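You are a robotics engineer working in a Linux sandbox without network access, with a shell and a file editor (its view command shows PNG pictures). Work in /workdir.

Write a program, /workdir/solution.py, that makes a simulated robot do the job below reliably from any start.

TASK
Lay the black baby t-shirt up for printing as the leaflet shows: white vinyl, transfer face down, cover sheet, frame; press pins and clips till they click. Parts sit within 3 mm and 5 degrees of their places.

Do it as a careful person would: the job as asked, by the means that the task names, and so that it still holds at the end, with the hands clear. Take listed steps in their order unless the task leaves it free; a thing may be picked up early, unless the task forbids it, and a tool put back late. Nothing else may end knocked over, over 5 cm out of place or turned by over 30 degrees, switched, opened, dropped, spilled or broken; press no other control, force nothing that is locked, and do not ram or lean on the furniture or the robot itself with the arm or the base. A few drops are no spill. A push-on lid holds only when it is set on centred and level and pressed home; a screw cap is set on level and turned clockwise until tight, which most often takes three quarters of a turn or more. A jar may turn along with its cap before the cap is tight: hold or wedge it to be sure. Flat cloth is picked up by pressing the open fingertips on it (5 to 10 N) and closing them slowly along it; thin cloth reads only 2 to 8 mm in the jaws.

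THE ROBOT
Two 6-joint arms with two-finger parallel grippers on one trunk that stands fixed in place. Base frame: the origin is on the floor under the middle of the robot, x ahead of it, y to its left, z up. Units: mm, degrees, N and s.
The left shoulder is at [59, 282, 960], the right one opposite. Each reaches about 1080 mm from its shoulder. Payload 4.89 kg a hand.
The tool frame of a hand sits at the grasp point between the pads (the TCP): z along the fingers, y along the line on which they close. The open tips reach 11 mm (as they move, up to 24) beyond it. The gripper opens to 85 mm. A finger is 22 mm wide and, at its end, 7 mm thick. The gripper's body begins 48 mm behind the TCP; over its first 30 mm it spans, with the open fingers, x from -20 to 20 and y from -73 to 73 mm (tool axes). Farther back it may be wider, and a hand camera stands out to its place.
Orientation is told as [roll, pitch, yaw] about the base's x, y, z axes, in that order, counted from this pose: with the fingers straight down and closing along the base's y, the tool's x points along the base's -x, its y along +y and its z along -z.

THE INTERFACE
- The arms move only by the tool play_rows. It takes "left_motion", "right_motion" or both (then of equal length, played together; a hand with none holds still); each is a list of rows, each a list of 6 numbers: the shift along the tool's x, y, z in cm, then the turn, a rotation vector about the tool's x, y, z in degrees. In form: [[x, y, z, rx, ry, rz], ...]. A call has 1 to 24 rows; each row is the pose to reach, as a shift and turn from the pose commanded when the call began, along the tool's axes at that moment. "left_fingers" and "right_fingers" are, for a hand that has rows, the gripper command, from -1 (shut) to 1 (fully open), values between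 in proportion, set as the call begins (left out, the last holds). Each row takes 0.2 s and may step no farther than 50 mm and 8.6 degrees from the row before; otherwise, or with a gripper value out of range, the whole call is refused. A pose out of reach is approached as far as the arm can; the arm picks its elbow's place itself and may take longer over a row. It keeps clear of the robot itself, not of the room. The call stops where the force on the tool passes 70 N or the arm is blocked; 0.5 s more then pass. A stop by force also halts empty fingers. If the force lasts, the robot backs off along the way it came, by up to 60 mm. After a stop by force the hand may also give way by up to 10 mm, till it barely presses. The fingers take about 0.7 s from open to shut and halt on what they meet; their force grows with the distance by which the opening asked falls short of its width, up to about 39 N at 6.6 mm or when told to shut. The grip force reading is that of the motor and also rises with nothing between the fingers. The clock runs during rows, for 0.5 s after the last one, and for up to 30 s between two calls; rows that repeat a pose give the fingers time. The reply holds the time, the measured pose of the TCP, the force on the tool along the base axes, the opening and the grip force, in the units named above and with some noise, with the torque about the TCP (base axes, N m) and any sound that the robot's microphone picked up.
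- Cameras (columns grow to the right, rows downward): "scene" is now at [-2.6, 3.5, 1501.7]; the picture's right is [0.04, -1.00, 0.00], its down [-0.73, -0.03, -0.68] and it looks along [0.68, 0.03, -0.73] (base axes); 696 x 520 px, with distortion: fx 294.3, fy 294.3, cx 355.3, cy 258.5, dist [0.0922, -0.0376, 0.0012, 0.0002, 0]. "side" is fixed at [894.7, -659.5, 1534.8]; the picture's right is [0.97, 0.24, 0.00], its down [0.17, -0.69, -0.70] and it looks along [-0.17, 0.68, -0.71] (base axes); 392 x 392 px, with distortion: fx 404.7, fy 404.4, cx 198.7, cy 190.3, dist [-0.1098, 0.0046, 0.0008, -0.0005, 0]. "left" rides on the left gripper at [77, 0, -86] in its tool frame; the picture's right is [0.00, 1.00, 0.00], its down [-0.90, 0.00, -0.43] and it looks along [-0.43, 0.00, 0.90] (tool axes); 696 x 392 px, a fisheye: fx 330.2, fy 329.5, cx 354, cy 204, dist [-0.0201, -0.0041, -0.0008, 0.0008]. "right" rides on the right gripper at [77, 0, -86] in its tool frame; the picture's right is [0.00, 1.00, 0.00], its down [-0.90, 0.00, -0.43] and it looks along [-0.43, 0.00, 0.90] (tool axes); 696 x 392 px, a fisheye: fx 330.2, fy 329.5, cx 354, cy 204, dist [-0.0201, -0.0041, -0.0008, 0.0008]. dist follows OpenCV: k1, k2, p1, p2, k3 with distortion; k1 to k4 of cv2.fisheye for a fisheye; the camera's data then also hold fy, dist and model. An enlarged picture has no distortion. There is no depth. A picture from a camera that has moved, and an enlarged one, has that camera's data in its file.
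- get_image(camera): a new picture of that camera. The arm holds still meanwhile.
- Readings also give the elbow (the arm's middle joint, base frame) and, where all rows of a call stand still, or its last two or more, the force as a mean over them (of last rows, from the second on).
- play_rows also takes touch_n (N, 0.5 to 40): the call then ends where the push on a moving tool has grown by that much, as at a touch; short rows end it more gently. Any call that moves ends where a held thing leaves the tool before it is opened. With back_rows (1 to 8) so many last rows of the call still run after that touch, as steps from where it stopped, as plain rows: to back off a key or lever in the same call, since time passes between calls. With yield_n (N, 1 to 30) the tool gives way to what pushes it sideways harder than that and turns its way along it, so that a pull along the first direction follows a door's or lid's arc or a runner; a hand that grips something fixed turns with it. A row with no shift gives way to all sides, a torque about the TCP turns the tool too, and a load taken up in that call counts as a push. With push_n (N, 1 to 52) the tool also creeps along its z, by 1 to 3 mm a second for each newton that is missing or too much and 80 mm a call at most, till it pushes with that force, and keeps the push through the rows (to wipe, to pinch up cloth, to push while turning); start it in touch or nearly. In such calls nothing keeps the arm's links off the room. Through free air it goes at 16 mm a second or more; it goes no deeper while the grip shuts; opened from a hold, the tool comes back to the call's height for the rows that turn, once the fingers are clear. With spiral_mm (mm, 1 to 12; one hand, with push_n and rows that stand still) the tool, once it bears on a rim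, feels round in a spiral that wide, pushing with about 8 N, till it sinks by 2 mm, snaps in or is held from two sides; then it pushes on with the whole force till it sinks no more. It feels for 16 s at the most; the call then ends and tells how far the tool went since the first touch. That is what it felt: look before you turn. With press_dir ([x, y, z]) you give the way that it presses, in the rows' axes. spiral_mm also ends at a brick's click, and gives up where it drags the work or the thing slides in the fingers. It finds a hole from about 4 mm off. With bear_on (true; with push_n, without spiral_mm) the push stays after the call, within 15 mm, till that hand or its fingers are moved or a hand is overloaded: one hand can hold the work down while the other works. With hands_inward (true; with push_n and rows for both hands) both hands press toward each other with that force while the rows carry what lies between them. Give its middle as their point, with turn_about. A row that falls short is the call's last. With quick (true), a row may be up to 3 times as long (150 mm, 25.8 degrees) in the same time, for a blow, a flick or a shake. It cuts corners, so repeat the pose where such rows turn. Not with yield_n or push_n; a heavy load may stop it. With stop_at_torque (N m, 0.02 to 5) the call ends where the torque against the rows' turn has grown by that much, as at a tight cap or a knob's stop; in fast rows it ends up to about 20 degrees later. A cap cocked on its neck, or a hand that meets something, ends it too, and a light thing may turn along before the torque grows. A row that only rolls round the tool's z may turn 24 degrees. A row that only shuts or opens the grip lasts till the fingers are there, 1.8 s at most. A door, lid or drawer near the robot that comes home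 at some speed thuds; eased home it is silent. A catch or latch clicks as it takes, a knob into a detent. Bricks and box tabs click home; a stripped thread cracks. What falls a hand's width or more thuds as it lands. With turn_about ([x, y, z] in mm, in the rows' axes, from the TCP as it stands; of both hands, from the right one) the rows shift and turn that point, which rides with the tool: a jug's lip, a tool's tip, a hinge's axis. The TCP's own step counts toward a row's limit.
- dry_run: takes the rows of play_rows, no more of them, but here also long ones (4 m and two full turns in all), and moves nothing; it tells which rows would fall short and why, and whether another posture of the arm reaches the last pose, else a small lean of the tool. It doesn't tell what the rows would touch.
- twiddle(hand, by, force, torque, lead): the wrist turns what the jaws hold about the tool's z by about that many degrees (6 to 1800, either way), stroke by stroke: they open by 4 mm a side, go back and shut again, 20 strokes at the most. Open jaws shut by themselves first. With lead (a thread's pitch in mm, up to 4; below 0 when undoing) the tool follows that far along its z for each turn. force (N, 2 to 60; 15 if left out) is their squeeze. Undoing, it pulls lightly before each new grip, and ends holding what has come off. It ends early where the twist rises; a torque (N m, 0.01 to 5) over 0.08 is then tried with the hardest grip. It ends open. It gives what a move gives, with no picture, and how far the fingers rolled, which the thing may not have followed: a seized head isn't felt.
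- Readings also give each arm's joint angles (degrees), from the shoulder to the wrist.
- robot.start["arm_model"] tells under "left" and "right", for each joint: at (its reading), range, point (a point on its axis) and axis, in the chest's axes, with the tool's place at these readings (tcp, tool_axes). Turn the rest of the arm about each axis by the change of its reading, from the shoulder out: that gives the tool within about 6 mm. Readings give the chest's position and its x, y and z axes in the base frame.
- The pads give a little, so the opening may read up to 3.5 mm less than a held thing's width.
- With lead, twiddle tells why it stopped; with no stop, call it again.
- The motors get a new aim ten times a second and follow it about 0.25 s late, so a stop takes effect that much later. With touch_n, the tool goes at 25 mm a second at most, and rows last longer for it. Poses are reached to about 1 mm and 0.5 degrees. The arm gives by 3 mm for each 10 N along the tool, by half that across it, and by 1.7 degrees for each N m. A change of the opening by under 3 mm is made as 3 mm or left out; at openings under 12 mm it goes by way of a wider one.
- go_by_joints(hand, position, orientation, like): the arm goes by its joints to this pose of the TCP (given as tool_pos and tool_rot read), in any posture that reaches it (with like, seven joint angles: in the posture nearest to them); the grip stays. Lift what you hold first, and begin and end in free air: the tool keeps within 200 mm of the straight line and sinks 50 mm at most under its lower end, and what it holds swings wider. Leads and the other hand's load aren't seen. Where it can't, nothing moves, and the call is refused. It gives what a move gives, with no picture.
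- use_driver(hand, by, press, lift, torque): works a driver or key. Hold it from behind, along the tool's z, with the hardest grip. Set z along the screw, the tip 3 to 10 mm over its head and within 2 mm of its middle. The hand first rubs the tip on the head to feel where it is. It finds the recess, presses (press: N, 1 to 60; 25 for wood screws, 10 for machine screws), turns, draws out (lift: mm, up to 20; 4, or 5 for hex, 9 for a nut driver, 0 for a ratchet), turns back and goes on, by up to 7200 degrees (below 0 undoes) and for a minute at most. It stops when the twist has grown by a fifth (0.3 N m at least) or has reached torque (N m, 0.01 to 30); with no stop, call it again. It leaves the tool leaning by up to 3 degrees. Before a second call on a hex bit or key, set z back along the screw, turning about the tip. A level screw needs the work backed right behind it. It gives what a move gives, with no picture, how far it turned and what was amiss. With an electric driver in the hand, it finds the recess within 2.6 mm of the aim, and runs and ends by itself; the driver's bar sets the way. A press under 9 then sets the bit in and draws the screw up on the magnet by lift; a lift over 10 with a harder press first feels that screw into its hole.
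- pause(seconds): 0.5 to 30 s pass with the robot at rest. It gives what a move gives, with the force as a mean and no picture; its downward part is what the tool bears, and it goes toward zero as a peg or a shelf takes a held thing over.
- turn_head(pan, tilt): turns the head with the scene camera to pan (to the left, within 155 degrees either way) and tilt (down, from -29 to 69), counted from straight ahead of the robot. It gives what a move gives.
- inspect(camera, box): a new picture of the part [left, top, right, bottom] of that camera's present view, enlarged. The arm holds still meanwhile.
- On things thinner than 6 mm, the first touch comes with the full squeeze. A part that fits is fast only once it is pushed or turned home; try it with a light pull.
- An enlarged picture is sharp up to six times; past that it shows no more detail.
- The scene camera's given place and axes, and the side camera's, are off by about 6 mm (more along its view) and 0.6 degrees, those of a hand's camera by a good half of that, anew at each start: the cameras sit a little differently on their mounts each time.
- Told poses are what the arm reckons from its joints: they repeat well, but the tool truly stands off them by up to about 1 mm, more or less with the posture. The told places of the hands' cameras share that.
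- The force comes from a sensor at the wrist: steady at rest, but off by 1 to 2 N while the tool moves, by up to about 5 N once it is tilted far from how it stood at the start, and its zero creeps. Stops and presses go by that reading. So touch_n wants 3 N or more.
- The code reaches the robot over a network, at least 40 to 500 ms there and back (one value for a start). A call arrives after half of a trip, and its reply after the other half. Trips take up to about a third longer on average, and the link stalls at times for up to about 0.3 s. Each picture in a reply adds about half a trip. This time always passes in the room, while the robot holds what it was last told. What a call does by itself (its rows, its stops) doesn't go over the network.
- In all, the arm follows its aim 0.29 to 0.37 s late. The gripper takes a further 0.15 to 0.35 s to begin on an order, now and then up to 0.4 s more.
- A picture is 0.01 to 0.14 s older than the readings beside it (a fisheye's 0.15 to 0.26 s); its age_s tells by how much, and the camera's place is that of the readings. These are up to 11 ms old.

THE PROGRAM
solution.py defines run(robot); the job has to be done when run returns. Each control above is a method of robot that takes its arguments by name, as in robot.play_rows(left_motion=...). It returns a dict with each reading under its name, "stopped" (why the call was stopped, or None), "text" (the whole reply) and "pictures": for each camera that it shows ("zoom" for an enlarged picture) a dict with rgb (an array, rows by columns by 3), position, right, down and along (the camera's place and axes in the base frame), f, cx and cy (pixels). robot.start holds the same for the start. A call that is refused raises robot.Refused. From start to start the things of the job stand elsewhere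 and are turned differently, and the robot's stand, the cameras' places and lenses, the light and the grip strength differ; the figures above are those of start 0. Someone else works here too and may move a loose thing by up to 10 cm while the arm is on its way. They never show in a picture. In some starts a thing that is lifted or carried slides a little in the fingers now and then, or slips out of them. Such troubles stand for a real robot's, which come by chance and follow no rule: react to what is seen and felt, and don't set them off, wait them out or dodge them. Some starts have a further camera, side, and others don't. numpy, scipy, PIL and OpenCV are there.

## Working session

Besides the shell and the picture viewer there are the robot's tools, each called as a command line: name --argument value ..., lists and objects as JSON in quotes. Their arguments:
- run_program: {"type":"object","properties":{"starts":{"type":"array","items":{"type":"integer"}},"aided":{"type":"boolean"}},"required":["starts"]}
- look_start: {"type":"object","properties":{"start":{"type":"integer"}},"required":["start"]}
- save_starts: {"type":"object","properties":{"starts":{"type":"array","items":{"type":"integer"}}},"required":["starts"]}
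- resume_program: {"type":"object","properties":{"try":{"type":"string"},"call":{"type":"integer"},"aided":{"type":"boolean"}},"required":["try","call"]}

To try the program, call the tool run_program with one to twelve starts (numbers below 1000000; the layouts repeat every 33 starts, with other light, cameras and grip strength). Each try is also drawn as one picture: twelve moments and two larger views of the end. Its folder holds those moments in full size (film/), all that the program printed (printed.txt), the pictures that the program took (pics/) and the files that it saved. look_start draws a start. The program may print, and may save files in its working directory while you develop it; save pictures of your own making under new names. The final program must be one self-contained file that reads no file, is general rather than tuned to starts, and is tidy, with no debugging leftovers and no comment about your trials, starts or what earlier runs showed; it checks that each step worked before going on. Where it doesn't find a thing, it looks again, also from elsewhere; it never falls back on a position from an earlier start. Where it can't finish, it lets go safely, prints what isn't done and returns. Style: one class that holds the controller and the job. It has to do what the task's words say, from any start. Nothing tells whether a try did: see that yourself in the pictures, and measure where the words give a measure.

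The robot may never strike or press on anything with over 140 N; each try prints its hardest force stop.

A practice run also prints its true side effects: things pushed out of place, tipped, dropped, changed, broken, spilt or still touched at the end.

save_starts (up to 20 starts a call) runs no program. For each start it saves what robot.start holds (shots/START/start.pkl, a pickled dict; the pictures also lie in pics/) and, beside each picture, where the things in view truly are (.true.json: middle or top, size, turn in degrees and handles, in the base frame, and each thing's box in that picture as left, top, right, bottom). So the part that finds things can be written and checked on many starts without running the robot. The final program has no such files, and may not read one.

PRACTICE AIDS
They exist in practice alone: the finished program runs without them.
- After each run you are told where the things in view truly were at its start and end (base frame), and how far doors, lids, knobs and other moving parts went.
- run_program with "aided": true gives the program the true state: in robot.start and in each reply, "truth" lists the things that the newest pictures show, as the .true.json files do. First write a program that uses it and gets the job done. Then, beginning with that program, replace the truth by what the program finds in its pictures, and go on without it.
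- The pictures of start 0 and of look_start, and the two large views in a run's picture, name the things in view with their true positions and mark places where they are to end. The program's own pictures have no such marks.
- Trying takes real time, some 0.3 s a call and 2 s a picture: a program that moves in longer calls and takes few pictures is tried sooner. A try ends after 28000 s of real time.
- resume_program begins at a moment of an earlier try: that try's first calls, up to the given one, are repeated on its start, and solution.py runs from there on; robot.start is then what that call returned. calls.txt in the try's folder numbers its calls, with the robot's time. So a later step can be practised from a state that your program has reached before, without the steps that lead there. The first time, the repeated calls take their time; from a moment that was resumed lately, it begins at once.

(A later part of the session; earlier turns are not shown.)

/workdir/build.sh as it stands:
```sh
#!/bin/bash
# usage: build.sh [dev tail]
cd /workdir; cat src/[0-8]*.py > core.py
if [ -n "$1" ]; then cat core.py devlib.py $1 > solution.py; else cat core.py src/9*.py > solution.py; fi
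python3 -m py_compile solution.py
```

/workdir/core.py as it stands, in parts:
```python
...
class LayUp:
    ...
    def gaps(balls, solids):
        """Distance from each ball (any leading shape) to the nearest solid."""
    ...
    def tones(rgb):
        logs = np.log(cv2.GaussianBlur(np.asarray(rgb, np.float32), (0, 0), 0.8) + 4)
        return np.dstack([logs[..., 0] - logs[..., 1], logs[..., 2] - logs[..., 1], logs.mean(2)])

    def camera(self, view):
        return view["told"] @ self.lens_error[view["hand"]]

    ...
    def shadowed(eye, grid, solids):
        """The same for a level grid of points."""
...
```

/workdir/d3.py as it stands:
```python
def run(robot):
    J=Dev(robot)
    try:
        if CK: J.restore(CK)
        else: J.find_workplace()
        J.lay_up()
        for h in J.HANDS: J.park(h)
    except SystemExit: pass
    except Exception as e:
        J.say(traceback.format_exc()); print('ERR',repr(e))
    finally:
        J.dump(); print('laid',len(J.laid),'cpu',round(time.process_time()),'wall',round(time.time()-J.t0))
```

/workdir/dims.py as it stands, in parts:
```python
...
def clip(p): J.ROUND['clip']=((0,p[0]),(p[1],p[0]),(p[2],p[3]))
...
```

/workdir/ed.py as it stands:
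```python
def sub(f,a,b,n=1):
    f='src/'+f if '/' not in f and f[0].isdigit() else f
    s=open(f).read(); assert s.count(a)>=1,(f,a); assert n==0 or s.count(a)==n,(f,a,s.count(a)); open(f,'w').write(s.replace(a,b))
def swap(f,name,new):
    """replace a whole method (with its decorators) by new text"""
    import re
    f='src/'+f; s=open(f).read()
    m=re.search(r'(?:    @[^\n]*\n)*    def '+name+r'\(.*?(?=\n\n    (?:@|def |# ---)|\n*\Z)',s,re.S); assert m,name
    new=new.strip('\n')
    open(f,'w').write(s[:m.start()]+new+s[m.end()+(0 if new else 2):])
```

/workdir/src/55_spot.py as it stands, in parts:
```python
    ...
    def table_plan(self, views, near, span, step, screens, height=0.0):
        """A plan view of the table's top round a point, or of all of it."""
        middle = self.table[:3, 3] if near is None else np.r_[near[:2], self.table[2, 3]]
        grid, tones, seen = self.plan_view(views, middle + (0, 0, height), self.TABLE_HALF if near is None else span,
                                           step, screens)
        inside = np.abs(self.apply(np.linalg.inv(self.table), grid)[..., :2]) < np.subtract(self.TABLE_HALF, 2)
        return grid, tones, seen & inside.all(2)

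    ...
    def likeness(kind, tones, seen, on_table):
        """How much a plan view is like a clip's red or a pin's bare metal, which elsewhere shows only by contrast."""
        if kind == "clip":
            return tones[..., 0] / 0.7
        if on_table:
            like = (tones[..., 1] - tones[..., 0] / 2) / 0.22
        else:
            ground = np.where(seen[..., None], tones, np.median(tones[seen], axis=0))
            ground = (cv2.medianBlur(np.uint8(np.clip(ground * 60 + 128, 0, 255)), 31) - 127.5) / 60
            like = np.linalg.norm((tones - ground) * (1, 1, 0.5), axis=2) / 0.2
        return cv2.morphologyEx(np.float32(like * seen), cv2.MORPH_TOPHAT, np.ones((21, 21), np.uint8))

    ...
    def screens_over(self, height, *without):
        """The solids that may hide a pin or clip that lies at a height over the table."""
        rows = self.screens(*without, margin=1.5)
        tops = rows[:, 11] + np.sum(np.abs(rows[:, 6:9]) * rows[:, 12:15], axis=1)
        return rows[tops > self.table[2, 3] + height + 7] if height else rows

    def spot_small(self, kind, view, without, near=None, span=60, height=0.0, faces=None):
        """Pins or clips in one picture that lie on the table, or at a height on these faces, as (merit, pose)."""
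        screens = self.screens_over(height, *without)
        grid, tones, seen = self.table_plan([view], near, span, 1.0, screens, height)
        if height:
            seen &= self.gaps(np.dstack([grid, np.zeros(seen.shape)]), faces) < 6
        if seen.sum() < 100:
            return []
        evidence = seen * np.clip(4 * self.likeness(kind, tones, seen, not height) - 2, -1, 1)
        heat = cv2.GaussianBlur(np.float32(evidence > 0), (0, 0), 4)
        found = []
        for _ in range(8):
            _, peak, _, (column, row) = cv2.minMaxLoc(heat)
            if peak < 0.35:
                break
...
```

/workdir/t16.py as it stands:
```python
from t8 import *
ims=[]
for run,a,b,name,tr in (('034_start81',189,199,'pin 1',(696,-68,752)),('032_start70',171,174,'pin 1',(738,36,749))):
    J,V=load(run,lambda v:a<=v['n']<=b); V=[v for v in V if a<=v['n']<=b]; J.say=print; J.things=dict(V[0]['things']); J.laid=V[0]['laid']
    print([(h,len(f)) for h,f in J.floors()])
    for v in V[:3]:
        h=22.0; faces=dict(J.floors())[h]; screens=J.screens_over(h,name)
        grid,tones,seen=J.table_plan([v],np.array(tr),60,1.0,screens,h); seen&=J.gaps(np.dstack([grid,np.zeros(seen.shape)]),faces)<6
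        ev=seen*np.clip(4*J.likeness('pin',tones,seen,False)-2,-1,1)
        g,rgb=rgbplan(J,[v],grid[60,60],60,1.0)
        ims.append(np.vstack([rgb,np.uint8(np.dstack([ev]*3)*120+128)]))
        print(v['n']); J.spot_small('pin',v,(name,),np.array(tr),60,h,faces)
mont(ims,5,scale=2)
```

View /workdir/v/m.png

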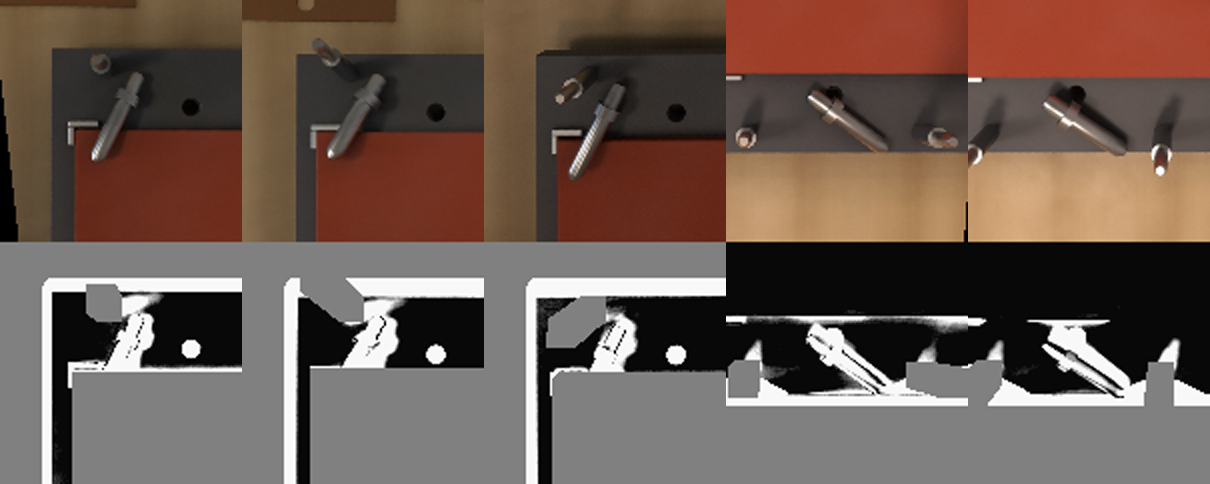

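```bash
cd /workdir && cat > e1.py <<'EOF'
from ed import *
sub('55_spot.py','''            ground = np.where(seen[..., None], tones, np.median(tones[seen], axis=0))
            ground = (cv2.medianBlur(np.uint8(np.clip(ground * 60 + 128, 0, 255)), 31) - 127.5) / 60
            like = np.linalg.norm((tones - ground) * (1, 1, 0.5), axis=2) / 0.2
''','''            contrast = tones - (cv2.medianBlur(np.uint8(np.clip(tones * 60 + 128, 0, 255)), 31) - 127.5) / 60
            like = np.hypot(np.linalg.norm(contrast[..., :2], axis=2), np.maximum(contrast[..., 2], 0) * 0.7) / 0.2
''')
sub('55_spot.py','''+ height + 7]''','''+ height + 9]''')
sub('55_spot.py','''        grid, tones, seen = self.table_plan([view], near, span, 1.0, screens, height)
        if height:
            seen &= self.gaps(np.dstack([grid, np.zeros(seen.shape)]), faces) < 6
''','''        grid, tones, seen = self.table_plan([view], near, span, 1.0, (), height)
        seen &= ~self.shadowed(self.camera(view)[:3, 3], grid, screens)
        if height:
            seen &= self.gaps(np.dstack([grid, np.zeros(seen.shape)]), faces) < 6
''')
EOF
python3 e1.py; ./build.sh d3.py; sed -i 's/1.0,screens,h); seen&=/1.0,(),h); seen\&=~J.shadowed(J.camera(v)[:3,3],grid,screens); seen\&=/' t16.py; python3 t16.py | awk '!/pin/ || $3>0.45' | cut -c1-60; python3 t15.py | cut -c1-150
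```

```text
[(np.float64(0.7), 2), (np.float64(1.4), 2), (np.float64(1.5
190
   pin 22.0 0.59 1.0 [667.   -33.   742.21]
   pin 22.0 0.68 1.0 [695.   -70.   742.21]
   pin 22.0 0.6 1.0 [694.   -69.   742.21]
   pin 22.0 0.46 0.98 [695.   -70.   742.21]
   pin 22.0 0.68 1.0 [695.   -70.   742.21]
   pin 22.0 0.64 1.0 [667.   -31.   742.21]
   pin 22.0 0.59 1.0 [667.   -33.   742.21]
   pin 22.0 0.6 0.92 [696.   -70.   742.21]
192
   pin 22.0 0.65 0.94 [668.   -41.   742.21]
   pin 22.0 0.65 0.99 [692.   -69.   742.21]
   pin 22.0 0.64 1.0 [668.   -27.   742.21]
   pin 22.0 0.64 1.0 [667.   -33.   742.21]
   pin 22.0 0.54 0.99 [692.   -69.   742.21]
197
   pin 22.0 0.6 0.97 [692.   -63.   742.21]
   pin 22.0 0.58 1.0 [667.   -31.   742.21]
   pin 22.0 0.46 0.9 [694.   -65.   742.21]
   pin 22.0 0.56 0.85 [667.   -40.   742.21]
   pin 22.0 0.6 0.97 [692.   -63.   742.21]
   pin 22.0 0.59 1.0 [667.   -30.   742.21]
[(np.float64(0.3), 2), (np.float64(0.8), 2), (np.float64(1.1
172
   pin 22.0 0.68 0.83 [738.    36.   741.99]
   pin 22.0 0.67 0.83 [736.    35.   741.99]
174
   pin 22.0 0.56 0.51 [732.    37.   741.99]
   pin 22.0 0.56 0.51 [732.    37.   741.99]
029_start66 pin 2
  T 0.9 h 0.0 m 0.77 own 0.35 col 2.5 wide 0.28 | s 0.26 d 1.2 tilt 94/95 col 2.5
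  T 7.1 h 0.0 m 0.68 own 0.18 col 1.1 wide 0.19 | s 0.15 d 5.8 tilt 93/95 col 1.0
   n 2 7
029_start66 pin 1
  T 1.3 h 22.0 m 0.96 own 0.55 col 2.4 wide 0.53 | s 0.50 d 0.6 tilt 94/95 col 2.4
  T 1.3 h 22.0 m 0.95 own 0.53 col 2.9 wide 0.55 | s 0.50 d 0.7 tilt 94/95 col 2.8
   n 3 10
029_start68 pin 2
  T 1.2 h 22.0 m 0.96 own 0.60 col 2.8 wide 0.54 | s 0.51 d 1.6 tilt 94/95 col 2.9
  T 2.0 h 22.0 m 0.95 own 0.54 col 3.9 wide 0.60 | s 0.52 d 1.6 tilt 94/95 col 3.8
   n 4 14
029_start68 pin 1
  T 1.0 h 0.8 m 0.97 own 0.51 col 6.2 wide 0.61 | s 0.56 d 0.9 tilt 94/95 col 6.2
  T 0.3 h 0.8 m 0.97 own 0.61 col 3.2 wide 0.56 | s 0.56 d 0.3 tilt 94/95 col 3.2
   n 3 10
029_start71 pin 1
  T 0.5 h 22.0 m 0.97 own 0.55 col 3.7 wide 0.55 | s 0.51 d 1.1 tilt 93/95 col 3.7
  T 0.4 h 22.0 m 0.90 own 0.55 col 4.9 wide 0.58 | s 0.51 d 1.1 tilt 93/95 col 4.8
   n 3 10
029_start74 pin 1
  T 1.5 h 4.3 m 0.91 own 0.51 col 1.9 wide 0.58 | s 0.54 d 0.4 tilt 94/95 col 1.9
  T 1.5 h 4.3 m 0.86 own 0.56 col 2.1 wide 0.58 | s 0.54 d 0.5 tilt 94/95 col 2.1
   n 5 15
029_start74 pin 2
  T 1.1 h 22.0 m 0.86 own 0.53 col 2.3 wide 0.43 | s 0.42 d 0.7 tilt 94/95 col 2.2
  T 1.1 h 22.0 m 0.85 own 0.43 col 2.5 wide 0.53 | s 0.42 d 0.7 tilt 94/95 col 2.5
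   n 3 8
034_start81 189 pin 1 2
  T 4.6 h 22.0 m 0.68 own 0.45 col 1.2 wide 0.42 | s 0.48 d 6.3 tilt 81/79 col 1.3
  T 4.2 h 22.0 m 0.65 own 0.43 col 1.0 wide 0.47 | s 0.48 d 6.3 tilt 81/79 col 1.0
  f 38.5 h 22.0 m 0.65 own 0.17 col 1.7 wide 0.21 | s 0.18 d 34.9 tilt 92/79 col 2.1
   n 4 12
034_start81 189 pin 1 4
  T 4.6 h 22.0 m 0.68 own 0.45 col 1.2 wide 0.42 | s 0.38 d 5.1 tilt 76/79 col 1.4
  T 5.0 h 22.0 m 0.61 own 0.37 col 2.0 wide 0.45 | s 0.38 d 5.6 tilt 75/79 col 1.8
  f 38.5 h 22.0 m 0.65 own 0.17 col 1.7 wide 0.22 | s 0.12 d 36.0 tilt 100/79 col 1.9
   n 6 27
032_start70 171 pin 1 2
  T 1.4 h 22.0 m 0.67 own 0.56 col 5.3 wide 0.60 | s 0.59 d 1.5 tilt 94/95 col 5.3
  f 82.1 h 22.0 m 0.76 own 0.24 col 2.9 wide 0.35 | s 0.24 d 80.7 tilt 87/95 col 2.9
   n 4 11
032_start70 195 pin 1 2
  T 1.5 h 0.0 m 0.88 own 0.22 col 1.9 wide 0.38 | s 0.29 d 1.2 tilt 94/95 col 1.9
  T 0.7 h 0.0 m 0.83 own 0.38 col 2.2 wide 0.22 | s 0.29 d 1.2 tilt 94/95 col 2.2
   n 2 4
032_start70 205 pin 1 3
  T 2.3 h 0.0 m 0.59 own 0.37 col 3.9 wide 0.52 | s 0.41 d 2.3 tilt 92/95 col 4.1
  f 131.5 h 22.0 m 0.74 own 0.34 col 3.0 wide 0.24 | s 0.24 d 130.8 tilt 89/0 col 2.9
   n 3 16
032_start70 212 pin 1 2
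  T 0.5 h 0.0 m 0.77 own 0.43 col 4.8 wide 0.35 | s 0.33 d 5.7 tilt 103/95 col 4.0
  T 1.7 h 0.0 m 0.82 own 0.35 col 2.5 wide 0.44 | s 0.27 d 3.0 tilt 95/95 col 2.8
   n 2 4
032_start51 98 pin 2 3
  T 1.3 h 0.0 m 0.82 own 0.56 col 4.0 wide 0.46 | s 0.51 d 1.8 tilt 95/95 col 4.2
  T 1.2 h 0.0 m 0.78 own 0.46 col 3.3 wide 0.55 | s 0.51 d 1.8 tilt 95/95 col 3.4
  f 125.8 h 22.0 m 0.65 own 0.28 col 4.0 wide 0.33 | s 0.33 d 122.1 tilt 87/95 col 1.4
   n 4 12
032_start52 106 pin 1 2
  T 0.5 h 0.0 m 0.56 own 0.57 col 3.1 wide 0.38 | s 0.47 d 0.5 tilt 94/95 col 3.2
   n 1 2
```

View /workdir/v/m.png

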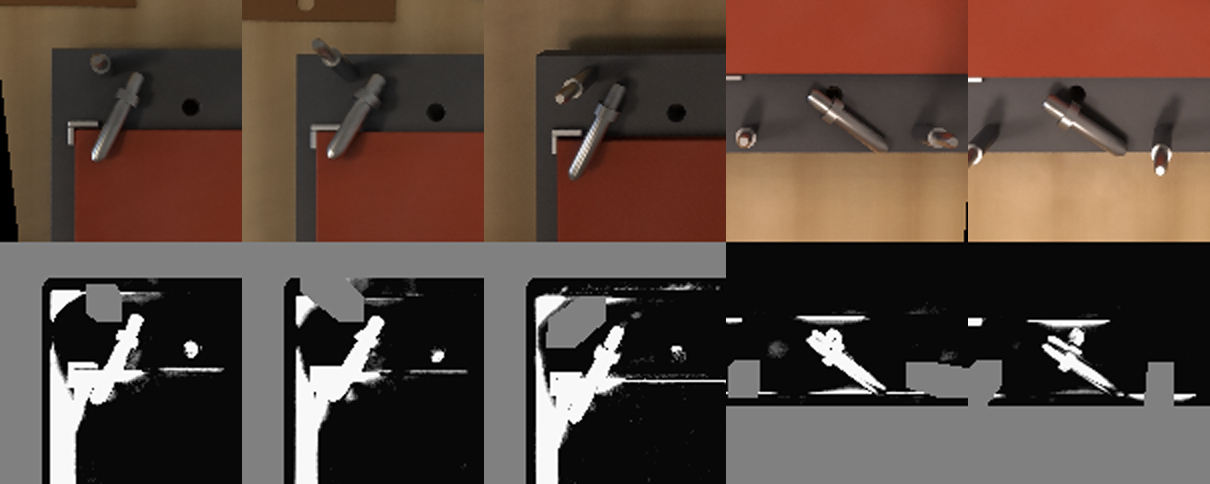

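```bash
cd /workdir; wc -l src/*.py; cat build.sh; cat src/55_spot.py
```

```text
   114 src/00_head.py
    76 src/10_math.py
   173 src/20_body.py
   180 src/30_move.py
   314 src/40_see.py
   147 src/50_find.py
   323 src/55_spot.py
   399 src/60_plan.py
   481 src/70_skills.py
     4 src/90_run.py
  2211 total
#!/bin/bash
# usage: build.sh [dev tail]
cd /workdir; cat src/[0-8]*.py > core.py
if [ -n "$1" ]; then cat core.py devlib.py $1 > solution.py; else cat core.py src/9*.py > solution.py; fi
python3 -m py_compile solution.py
    # ------------------------------------------------------------------ finding the parts

    def screens(self, *without, margin=0.0):
        """The solids that may hide a thing: the furniture and all other things."""
        rows = self.clutter(*without)
        rows[:, 12:15] += margin
        return np.vstack([self.furniture, rows])

    def table_plan(self, views, near, span, step, screens, height=0.0):
        """A plan view of the table's top round a point, or of all of it."""
        middle = self.table[:3, 3] if near is None else np.r_[near[:2], self.table[2, 3]]
        grid, tones, seen = self.plan_view(views, middle + (0, 0, height), self.TABLE_HALF if near is None else span,
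                                           step, screens)
        inside = np.abs(self.apply(np.linalg.inv(self.table), grid)[..., :2]) < np.subtract(self.TABLE_HALF, 2)
        return grid, tones, seen & inside.all(2)

    def colour_evidence(self, name, tones):
        """1 where tones have a flat part's colour, else -1."""
        return np.float32(2 * self.coloured(tones, "red" if name == "pad" else name) - 1)

    def flat_guesses(self, name, views, near, screens, height):
        """How well a flat part's shape in its colour matches a plan view, and the poses that this suggests."""
        grid, tones, seen = self.table_plan(views, near, 230, 2.0, screens, height)
        part = self.FLAT[name]
        plates = part["plates"] if name == "frame" else part["plates"][:1]
        patches = [(-1, self.grown(plate, 8)) for plate in plates] + [(1, plate) for plate in plates]
        if name in ("vinyl", "transfer"):
            patches.append((0, (-35, 35, -35, 35)))
        if name == "shirt":
            patches = [(weight, self.grown(self.CLOTH, by)) for weight, by in ((-1, 16), (0, 8), (1, 0))]
        middle = np.mean([box[2:] for _, box in patches])
        centred = [(weight, np.subtract(box, [0, 0, middle, middle])) for weight, box in patches]
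        score, rough = self.match(grid, seen * self.colour_evidence(name, tones), centred, range(0, 180, 3))
        turns = {"shirt": (0, 90, 180, 270), "frame": (0,)}.get(name, (0, 180))
        return score, [rough @ self.level(0, 0, 0, turn) @ self.level(0, -middle, 0) for turn in turns]

    def best_views(self, views, pose, count):
        """The pictures that show the place of a flat part best."""
        around = self.patch(pose, (-105, 105, -105, 105))[None]
        return sorted(views, key=lambda view: -self.sample(view, around)[1].mean() ** 2 * view["f"]
                      / np.linalg.norm(view["told"][:3, 3] - pose[:3, 3]) ** 2)[:count]

    def spot_flat(self, name, views, near=None):
        """The pose of a flat part that lies on the table, or None."""
        screens, height = self.screens(name), 7.0 if name == "shirt" else 1.0
        score, guesses = self.flat_guesses(name, views, near, screens, height)
        if score < 0.3:
            return None
        views = self.best_views(views, guesses[0], 1)
        fits = [self.fit(views, name, self.raised(guess, -height), [3, 3, 0.5, 0.02, 0.02, 2], (4.5, 3, 2, 1.5), screens)
                for guess in guesses]
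        pose, share = max(fits, key=lambda fit: fit[1] + self.tab_seen(name, views[0], fit[0]))
        return pose if share > (0.2 if name == "shirt" else 0.4) else None

    def seek_flat(self, name, views, near=None):
        """The pose of a flat part that may lie aslant and on other things, or None."""
        score, guesses = max((self.flat_guesses(name, [view], near, self.furniture, height)
                              for view in views for height in (5.0, 35.0)), key=lambda guess: guess[0])
        if score < 0.25:
            return None
        views = self.best_views(views, guesses[0], 3)
        stains = [dict(view, tones=self.colour_evidence(name, view["tones"] - self.wood_tone(view))) for view in views]
        starts = [self.sift(stains, name, guess) for guess in guesses] + [self.spot_flat(name, views, near)]
        fits = [self.fit(views, name, start, [3, 3, 3, 3, 3, 2], (5, 3, 2, 1.2, 1), self.furniture)
                for start in starts if start is not None]
        pose, share = max(fits, key=lambda fit: 4 * fit[1] + np.mean([self.tab_seen(name, view, fit[0]) for view in views]))
        self.say("seek", name, round(score, 2), [(round(fit[1], 2), np.mean([self.tab_seen(name, view, fit[0]) for view in views]).round(2).item()) for fit in fits], self.show(pose))
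        if self.tilt_of(pose) < 1.5 and pose[2, 3] < self.table[2, 3] + 1.5:
            pose = self.level(*pose[:2, 3], self.table[2, 3], self.yaw_of(pose))
        return pose if share > 0.35 else None

    def sift(self, stains, name, pose):
        """Narrows random poses round a rough one down to where a flat part's outline encloses its colour."""
        plates, top = ((self.CLOTH[:4],), 7.0) if name == "shirt" else (self.FLAT[name]["plates"], self.FLAT[name]["thick"])
        rim = self.rim(plates, (), 7.0)
        offsets = np.array([-7, -2.5, 2.5, 7])
        points = (rim[:, None, :2] + offsets[:, None] * rim[:, None, 2:]).reshape(-1, 2)
        points, signs = np.c_[points, np.full(len(points), top)], np.tile(-np.sign(offsets), len(rim))
        random = np.random.default_rng(0)
        mean, spread = np.zeros(6), np.diag([10, 10, 16, 11, 11, 6.0]) ** 2
        for _ in range(14):
            moves = random.multivariate_normal(mean, spread, 300)
            turns = Rotation.from_rotvec(moves[:, 3:], degrees=True).as_matrix()
            placed = self.apply(pose, points @ turns.transpose(0, 2, 1) + moves[:, None, :3])
            scores = sum(np.prod(self.sample(stain, placed), axis=0) @ signs for stain in stains)
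            scores -= np.maximum(self.table[2, 3] - 4 - placed[..., 2], 0).sum(1)
            best = moves[np.argsort(-scores)[:30]]
            mean, spread = best.mean(0), 0.7 * np.cov(best.T) + 0.3 * spread
        return pose @ self.pose(mean[:3], mean[3:])

    def tab_seen(self, name, view, pose):
        """How well a picture bears out the tab's place: by its hue, or by the edges of the shirt's board."""
        if name == "shirt":
            own, pixels, normals, strength = self.trace(view, name, pose, 2.0, ())
            error = np.abs(np.sum((self.project(view, self.apply(pose, own))[0] - pixels) * normals, axis=1))
            jutting = (np.abs(own[:, 0]) > 64) | (own[:, 1] > 96)
            return np.sum(strength[jutting] * (error[jutting] < 2)) / max(jutting.sum(), 1)
        x, y, turn, width, _, top = self.FLAT[name]["tabs"][0]
        across, up = np.meshgrid(np.linspace(-0.4, 0.4, 5) * width, np.linspace(0.1, 0.8, 4) * top)
        tones, seen = self.sample(view, self.apply(pose @ self.level(x, y, 0, turn), np.dstack([across, 0 * up, up])))
        hue = np.array(self.COLOURS["red" if name == "pad" else name][:2])
        return np.mean(np.where(seen, (tones - self.wood_tone(view))[..., :2] @ hue > 0.4 * hue @ hue, 0.5))

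    def spot_block(self, views):
        """The pose of the wooden pin block, by its two dark holes, or None."""
        screens = self.screens("block", margin=3.0)
        best = (0.3, None)
        for view in views:
            grid, tones, seen = self.table_plan([view], None, None, 1.5, screens, self.BLOCK[5])
            dark = cv2.morphologyEx(tones[..., 2], cv2.MORPH_BLACKHAT, np.ones((9, 9), np.uint8))
            count, _, stats, centres = cv2.connectedComponentsWithStats(np.uint8(seen & (dark > 0.5)))
            holes = [grid[0, 0] + 1.5 * np.r_[centres[i], 0] for i in range(1, count)
                     if stats[i, 4] > 6 and stats[i, 2:4].max() < 10]
            for one, other in itertools.combinations(holes, 2):
                if abs(np.linalg.norm(one - other) - 2 * self.BLOCK_HOLES[1][0]) < 4:
                    rough = self.level(*(one + other)[:2] / 2, self.table[2, 3],
                                       np.degrees(np.arctan2(*(one - other)[1::-1])))
                    pose, share = self.fit([view], "block", rough, [2, 2, 0.5, 0.02, 0.02, 3], (3, 1.5), screens)
                    best = max(best, (share, pose), key=lambda option: option[0])
        return best[1]

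    def sighted(self, view, point, height):
        """The point under what a picture shows at a height before a given point."""
        eye = self.camera(view)[:3, 3]
        return point + (eye - point) * (1, 1, 0) * height / (eye[2] - point[2])

    @staticmethod
    def likeness(kind, tones, seen, on_table):
        """How much a plan view is like a clip's red or a pin's bare metal, which elsewhere shows only by contrast."""
        if kind == "clip":
            return tones[..., 0] / 0.7
        if on_table:
            like = (tones[..., 1] - tones[..., 0] / 2) / 0.22
        else:
            contrast = tones - (cv2.medianBlur(np.uint8(np.clip(tones * 60 + 128, 0, 255)), 31) - 127.5) / 60
            like = np.hypot(np.linalg.norm(contrast[..., :2], axis=2), np.maximum(contrast[..., 2], 0) * 0.7) / 0.2
        return cv2.morphologyEx(np.float32(like * seen), cv2.MORPH_TOPHAT, np.ones((21, 21), np.uint8))

    def pin_scores(self, view, poses, screens):
        """For each of some like poses of a pin, the share of its outline that is an edge with calm beyond it."""
        eye = self.camera(view)[:3, 3]
        middle = poses[len(poses) // 2]
        own_eye = self.apply(np.linalg.inv(middle), eye)
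        edges = np.vstack([self.outline("pin", own_eye), self.collar_edges(own_eye, self.ROUND["pin"])])
        edges = edges[~self.screened(eye, self.apply(middle, edges[:, :3]), screens)]
        if len(edges) < 30:
            return np.zeros(len(poses))
        samples = []
        for offset in (-0.3, 0.3, 0.9, 1.5):
            points = np.einsum("nij,kj->nki", poses[:, :3, :3], edges[:, :3] + offset * edges[:, 3:6])
            samples.append(self.sample(view, points + poses[:, None, :3, 3]))
        edge, beyond = (np.linalg.norm(samples[i][0] - samples[i + 1][0], axis=2) for i in (0, 2))
        seen = samples[0][1] & samples[3][1]
        return np.sum(seen * (edge - beyond) / (edge + beyond + 0.04), axis=1) / np.maximum(seen.sum(1), 60)

    def fit_pin(self, view, pose, screens, widely=True):
        """Fits a lying pin to a picture; returns its pose and its score."""
        lying = self.resting("pin")
        for spans, counts in [((4.2, 3, 6), (13, 13, 9))] * widely + [((0.8, 0.6, 1.6), (7, 7, 7))]:
            moves = [self.level(along, aside, 0, turn) for along, aside, turn in itertools.product(
                *[np.linspace(-span, span, count) for span, count in zip(spans, counts)])]
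            poses = pose @ np.linalg.inv(lying) @ np.array(moves) @ lying
            scores = self.pin_scores(view, poses, screens)
            pose = poses[scores.argmax()]
        return pose, scores.max()

    def poise_pin(self, views, pose, screens):
        """Narrows random poses of a pin, also aslant, down to what several pictures show; returns it and its score."""
        lying, random = self.resting("pin"), np.random.default_rng(0)
        frame, origin = pose @ np.linalg.inv(lying), self.platen[views[0]["hand"]]
        mean, spread = np.zeros(5), np.diag([2, 1.5, 2.5, 8, 3.0]) ** 2
        for _ in range(9):
            moves = random.multivariate_normal(mean, spread, 250)
            moves[len(moves) // 2] = mean
            poses = frame @ np.array([self.pose(move[:3], (0, *move[3:])) for move in moves]) @ lying
            scores = np.mean([self.pin_scores(view, self.platen[view["hand"]] @ np.linalg.inv(origin) @ poses, screens)
                              for view in views], axis=0)
            best = moves[np.argsort(-scores)[:20]]
            mean, spread = best.mean(0), 0.7 * np.cov(best.T) + 0.3 * spread
        return poses[scores.argmax()], scores.max()

    def collar_seen(self, view, pose):
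        """How much more the pin's look changes along it at its collar than at the like place near its tip."""
        eye = self.apply(np.linalg.inv(pose), self.camera(view)[:3, 3])
        side = np.array([-eye[1], eye[0], 0]) / np.hypot(*eye[:2])
        aside, along = np.meshgrid(np.arange(-6.5, 6.6, 0.5), np.arange(7.5, 19.6, 0.5))
        changes = []
        for station in (along, self.PIN_LENGTH - along):
            tones, seen = self.sample(view, self.apply(pose, aside[..., None] * side + station[..., None] * [0, 0, 1]))
            tones = cv2.blur(tones, (3, 1))
            changes.append(np.mean(np.linalg.norm(tones[2:] - tones[:-2], axis=2) * seen[2:] * seen[:-2]))
        return changes[0] / (changes[1] + 0.002)

    def bore_seen(self, view, pose):
        """How clearly a picture shows the dark bore in a clip's foot; below 0 if it should and doesn't."""
        eye = self.apply(np.linalg.inv(pose), self.camera(view)[:3, 3])
        ring = np.exp(1j * np.linspace(0, 2 * np.pi, 12, endpoint=False)) * np.array([[1.5], [5.5]])
        tones, seen = self.sample(view, self.apply(pose, np.dstack([ring.real, ring.imag, 0 * ring.real])))
        inner, outer = np.median(tones[..., 2], axis=1)
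        return seen.all() * max(-eye[2] / np.linalg.norm(eye) - 0.15, 0) * np.clip((outer - inner) / 0.15 - 1, -1, 1)

    def fit_clip(self, views, under, screens, slack=0.05):
        """Fits a clip, however it lies, over a point whose height has this slack; returns its pose and its share."""
        pose, share = self.fit(views, "clip", self.level(*under), [5, 5, slack, 0.02, 0.02, 0.02], (5, 3, 1.5, 1), screens)
        for heading in range(0, 180, 30) if share < 0.75 else ():
            lying = self.fit(views, "clip", self.level(*under, heading) @ self.resting("clip on its side"),
                             [5, 5, slack, 0.02, 0.02, 15], (5, 3, 2, 1.5, 1), screens)
            if lying[1] > share + 0.1 * (pose[2, 2] > 0.7):
                pose, share = lying
        return self.footed(views, pose), share

    def footed(self, views, pose):
        """A clip's pose, turned end for end if the pictures show its bore at the other end."""
        ends = (pose, pose @ self.resting("clip upside down"))
        self.say("   clip", self.show(pose), [[round(self.bore_seen(view, end), 2).item() for view in views] for end in ends])
        return max(ends, key=lambda end: sum(self.bore_seen(view, end) for view in views))

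    def floors(self):
        """The faces of other things on which a pin or clip may lie: their heights over the table and their solids."""
        rows = self.clutter()
        rows = rows[(rows[:, 8] > 0.99) & (rows[:, 12:14].min(1) > 7) & (rows[:, 15] == 0)]
        tops = np.round(rows[:, 11] + rows[:, 14] - self.table[2, 3], 1)
        return [(top, rows[tops == top]) for top in np.unique(tops)]

    def screens_over(self, height, *without):
        """The solids that may hide a pin or clip that lies at a height over the table."""
        rows = self.screens(*without, margin=1.5)
        tops = rows[:, 11] + np.sum(np.abs(rows[:, 6:9]) * rows[:, 12:15], axis=1)
        return rows[tops > self.table[2, 3] + height + 9] if height else rows

    def spot_small(self, kind, view, without, near=None, span=60, height=0.0, faces=None):
        """Pins or clips in one picture that lie on the table, or at a height on these faces, as (merit, pose)."""
        screens = self.screens_over(height, *without)
        grid, tones, seen = self.table_plan([view], near, span, 1.0, (), height)
        seen &= ~self.shadowed(self.camera(view)[:3, 3], grid, screens)
        if height:
            seen &= self.gaps(np.dstack([grid, np.zeros(seen.shape)]), faces) < 6
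        if seen.sum() < 100:
            return []
        evidence = seen * np.clip(4 * self.likeness(kind, tones, seen, not height) - 2, -1, 1)
        heat = cv2.GaussianBlur(np.float32(evidence > 0), (0, 0), 4)
        found = []
        for _ in range(8):
            _, peak, _, (column, row) = cv2.minMaxLoc(heat)
            if peak < 0.35:
                break
            part = np.s_[max(row - 42, 0):row + 43, max(column - 42, 0):column + 43]
            cv2.circle(heat, (column, row), 14, 0, -1)
            if kind == "clip":
                pose, merit = self.fit_clip([view], self.sighted(view, grid[row, column], self.CLIP_HEIGHT / 2), screens)
                found += [(merit * peak, pose)] * bool(merit > 0.4)
                continue
            merit, rough = self.match(grid[part], evidence[part], self.PIN_PATCHES, range(0, 180, 4))
            core = np.abs(self.apply(np.linalg.inv(rough), grid)[..., :2] / (22, 2.5)).max(2) < 1
            heat[cv2.dilate(np.uint8(core), np.ones((11, 11))) > 0] = 0
            self.say("   pin", height, round(merit, 2), round(evidence[core].mean(), 2), rough[:3, 3])
            if merit > 0.55 and evidence[core].mean() > 0.3:
                under = self.sighted(view, rough[:3, 3], 6.5)
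                fits = [self.fit_pin(view, self.level(*under, self.yaw_of(rough) + turn) @ self.resting(kind), screens)
                        for turn in (0, 180)]
                found.append((merit, max(fits, key=lambda fit: fit[1] * self.collar_seen(view, fit[0]))[0]))
        return found

    def spot_plain(self, name, view, near, span):
        """The pose of a pin that clearly lies, or a clip that clearly stands, on the bare table near a point, or None."""
        kind = self.kind(name)
        for merit, pose in sorted(self.spot_small(kind, view, (name,), near, span), key=lambda option: -option[0]):
            if self.collar_seen(view, pose) > 1.5 if kind == "pin" else merit > 0.62 and self.posture(name, pose) == kind:
                return pose
        return None

    def seek_small(self, name, views, near=None, span=60):
        """The pose of a pin or clip that lies anywhere and anyhow, as several pictures bear it out, or None."""
        kind, best = self.kind(name), (0.0, None)
        for (height, faces), view in itertools.product([(0.0, None)] + self.floors(), views):
            screens = self.screens_over(height, name)
            for merit, pose in self.spot_small(kind, view, (name,), near, span, height, faces):
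                middle = self.middle(name, pose)
                others = [other for other in views if other is not view and self.sample(other, middle[None, None])[1].all()]
                if not others or (kind == "pin" and self.collar_seen(view, pose) < 1.5):
                    continue
                if kind == "clip":
                    pose, merit = self.fit_clip([view, *others], np.r_[middle[:2], self.table[2, 3] + height], screens, 2.0)
                else:
                    merit += self.fit_pin(view, pose, screens, False)[1]
                    merit += max(self.fit_pin(other, pose, screens)[1] for other in others)
                self.say("   cand", height, round(merit, 2), middle)
                best = max(best, (merit, pose), key=lambda option: option[0])
        return best[1] if best[0] > (0.45 if kind == "clip" else 1.3) else None

    def middle(self, name, pose):
        """The middle of a thing."""
        kind = self.kind(name)
        if kind in self.ROUND:
            return self.apply(pose, (0, 0, self.ROUND[kind][-1][0] / 2))
        return self.apply(pose, (0, np.mean(self.FLAT[kind]["plates"][0][2:]) if kind in ("pad", "shirt") else 0, 0))

    def take_stock(self, views):
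        """Finds the parts that aren't laid yet; returns the names of those not found."""
        before = {name: self.things.pop(name) for name in self.loose() + ["block"] if name in self.things}
        for name in [name for name in self.loose() if name in self.FLAT]:
            pose = self.spot_flat(name, views)
            if pose is not None:
                self.things[name] = pose
        for kind in ("clip", "pin"):
            found = sorted((item for view in views for item in self.spot_small(kind, view, ())), key=lambda item: -item[0])
            names, taken = self.loose(kind), []
            for _, pose in found:
                middle = self.middle(kind, pose)
                if names and all(np.linalg.norm(middle - other) > 12 for other in taken):
                    taken.append(middle)
                    self.things[names.pop(0)] = pose
        for name in sorted(set(self.loose()) - set(self.things), key=lambda name: (name not in self.FLAT, name)):
            pose = (self.seek_flat if name in self.FLAT else self.seek_small)(name, views)
            if pose is not None:
                self.things[name] = pose
        block = self.spot_block(views)
        if block is not None:
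            self.things["block"] = block
        missing = [name for name in self.loose() if name not in self.things]
        self.things = {**{name: pose for name, pose in before.items() if self.kind(name) not in self.ROUND}, **self.things}
        return missing
```

```bash
cd /workdir; cat t15.py; cat t9.py; cat ed.py
```

```text
from t8 import *
def cands(J,name,views,near,span):
    truth=[(x['centre'],x['tilt']) for v in views for x in v['truth'] if x['name']=='register pin']
    t0=time.time(); out=[]
    for (height,faces),view in itertools.product([(0.0,None)]+J.floors(),views):
        screens=J.screens_over(height,name)
        for m,pose in J.spot_small('pin',view,(name,),near,span,height,faces):
            middle=J.middle(name,pose); col=J.collar_seen(view,pose)
            others=[o for o in views if o is not view and J.sample(o,middle[None,None])[1].all()]
            d,tilt=min([(np.linalg.norm(t-middle),tl) for t,tl in truth],default=(-1,0))
            if not others or (col<1.3 and d>8): continue
            p,s=J.poise_pin([view]+others,pose,screens); d2=min(np.linalg.norm(t-J.middle(name,p)) for t,_ in truth)
            out.append((d<8,m+2*s,'  %s %.1f h %.1f m %.2f own %.2f col %.1f wide %.2f | s %.2f d %.1f tilt %d/%d col %.1f'%('T' if d<8 else 'f',d,height,m,J.fit_pin(view,pose,screens,False)[1],col,max(J.fit_pin(o,pose,screens)[1] for o in others),s,d2,J.tilt_of(p),tilt,J.collar_seen(view,p))))
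    for k in (True,False):
        for o in sorted([o for o in out if o[0]==k],reverse=True)[:2 if k else 1]: print(o[2])
    print('   n',len(out),round(time.time()-t0))
for r,J,name,g in cases([f'029_start{s}' for s in (66,68,71,74)]):
    if 'pin' not in name: continue
    J.say=lambda *a:None; print(r,name); near=J.middle(name,g[0]['drop'][1]); J.things[name]=g[0]['drop'][1]
    cands(J,name,g[:3],near,130)
for run,name,spans in (('034_start81','pin 1',((189,192),(189,199))),('032_start70','pin 1',((171,174),(195,200),(205,211),(212,216))),('032_start51','pin 2',((98,103),)),('032_start52','pin 1',((106,112),))):
  for a,b in spans:
    J,V=load(run,lambda v:a<=v['n']<=b); V=[v for v in V if a<=v['n']<=b]; J.say=lambda *a:None; J.things=dict(V[0]['things']); J.laid=V[0]['laid']
    print(run,a,name,len(V)); cands(J,name,V,J.middle(name,J.things[name]),130)
from t8 import *
V=len(sys.argv)>2
for r,J,name,g in cases([f'029_start{s}' for s in (66,68,71,74)]):
    if sys.argv[1] not in name: continue
    if not V: J.say=lambda *a:None
    t=time.time(); near=J.middle(name,g[0]['drop'][1]); J.things[name]=g[0]['drop'][1]
    p=J.seek_small(name,g[:3],near,130); ts=[x for v in g for x in v['truth'] if NM.get(x['name'])==J.kind(name)]
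    others=[J.middle(n,q) for n,q in J.things.items() if J.kind(n)==J.kind(name) and n!=name]
    ts=[x for x in ts if all(np.linalg.norm(x['centre']-o)>8 for o in others)]
    if not ts: print(r,name,'no truth',p is None); continue
    tr=min(ts,key=lambda x:np.linalg.norm(x['centre']-near))
    print(r,name,'h',tr['centre'][2]-J.table[2,3].round(),'away',np.linalg.norm((tr['centre']-near)[:2]).round(),'tilt',tr['tilt'],None if p is None else ((tr['centre']-centre(J,name,p)).round(1),round(J.tilt_of(p))),round(time.time()-t,1))
def sub(f,a,b,n=1):
    f='src/'+f if '/' not in f and f[0].isdigit() else f
    s=open(f).read(); assert s.count(a)>=1,(f,a); assert n==0 or s.count(a)==n,(f,a,s.count(a)); open(f,'w').write(s.replace(a,b))
def swap(f,name,new):
    """replace a whole method (with its decorators) by new text"""
    import re
    f='src/'+f; s=open(f).read()
    m=re.search(r'(?:    @[^\n]*\n)*    def '+name+r'\(.*?(?=\n\n    (?:@|def |# ---)|\n*\Z)',s,re.S); assert m,name
    new=new.strip('\n')
    open(f,'w').write(s[:m.start()]+new+s[m.end()+(0 if new else 2):])
```

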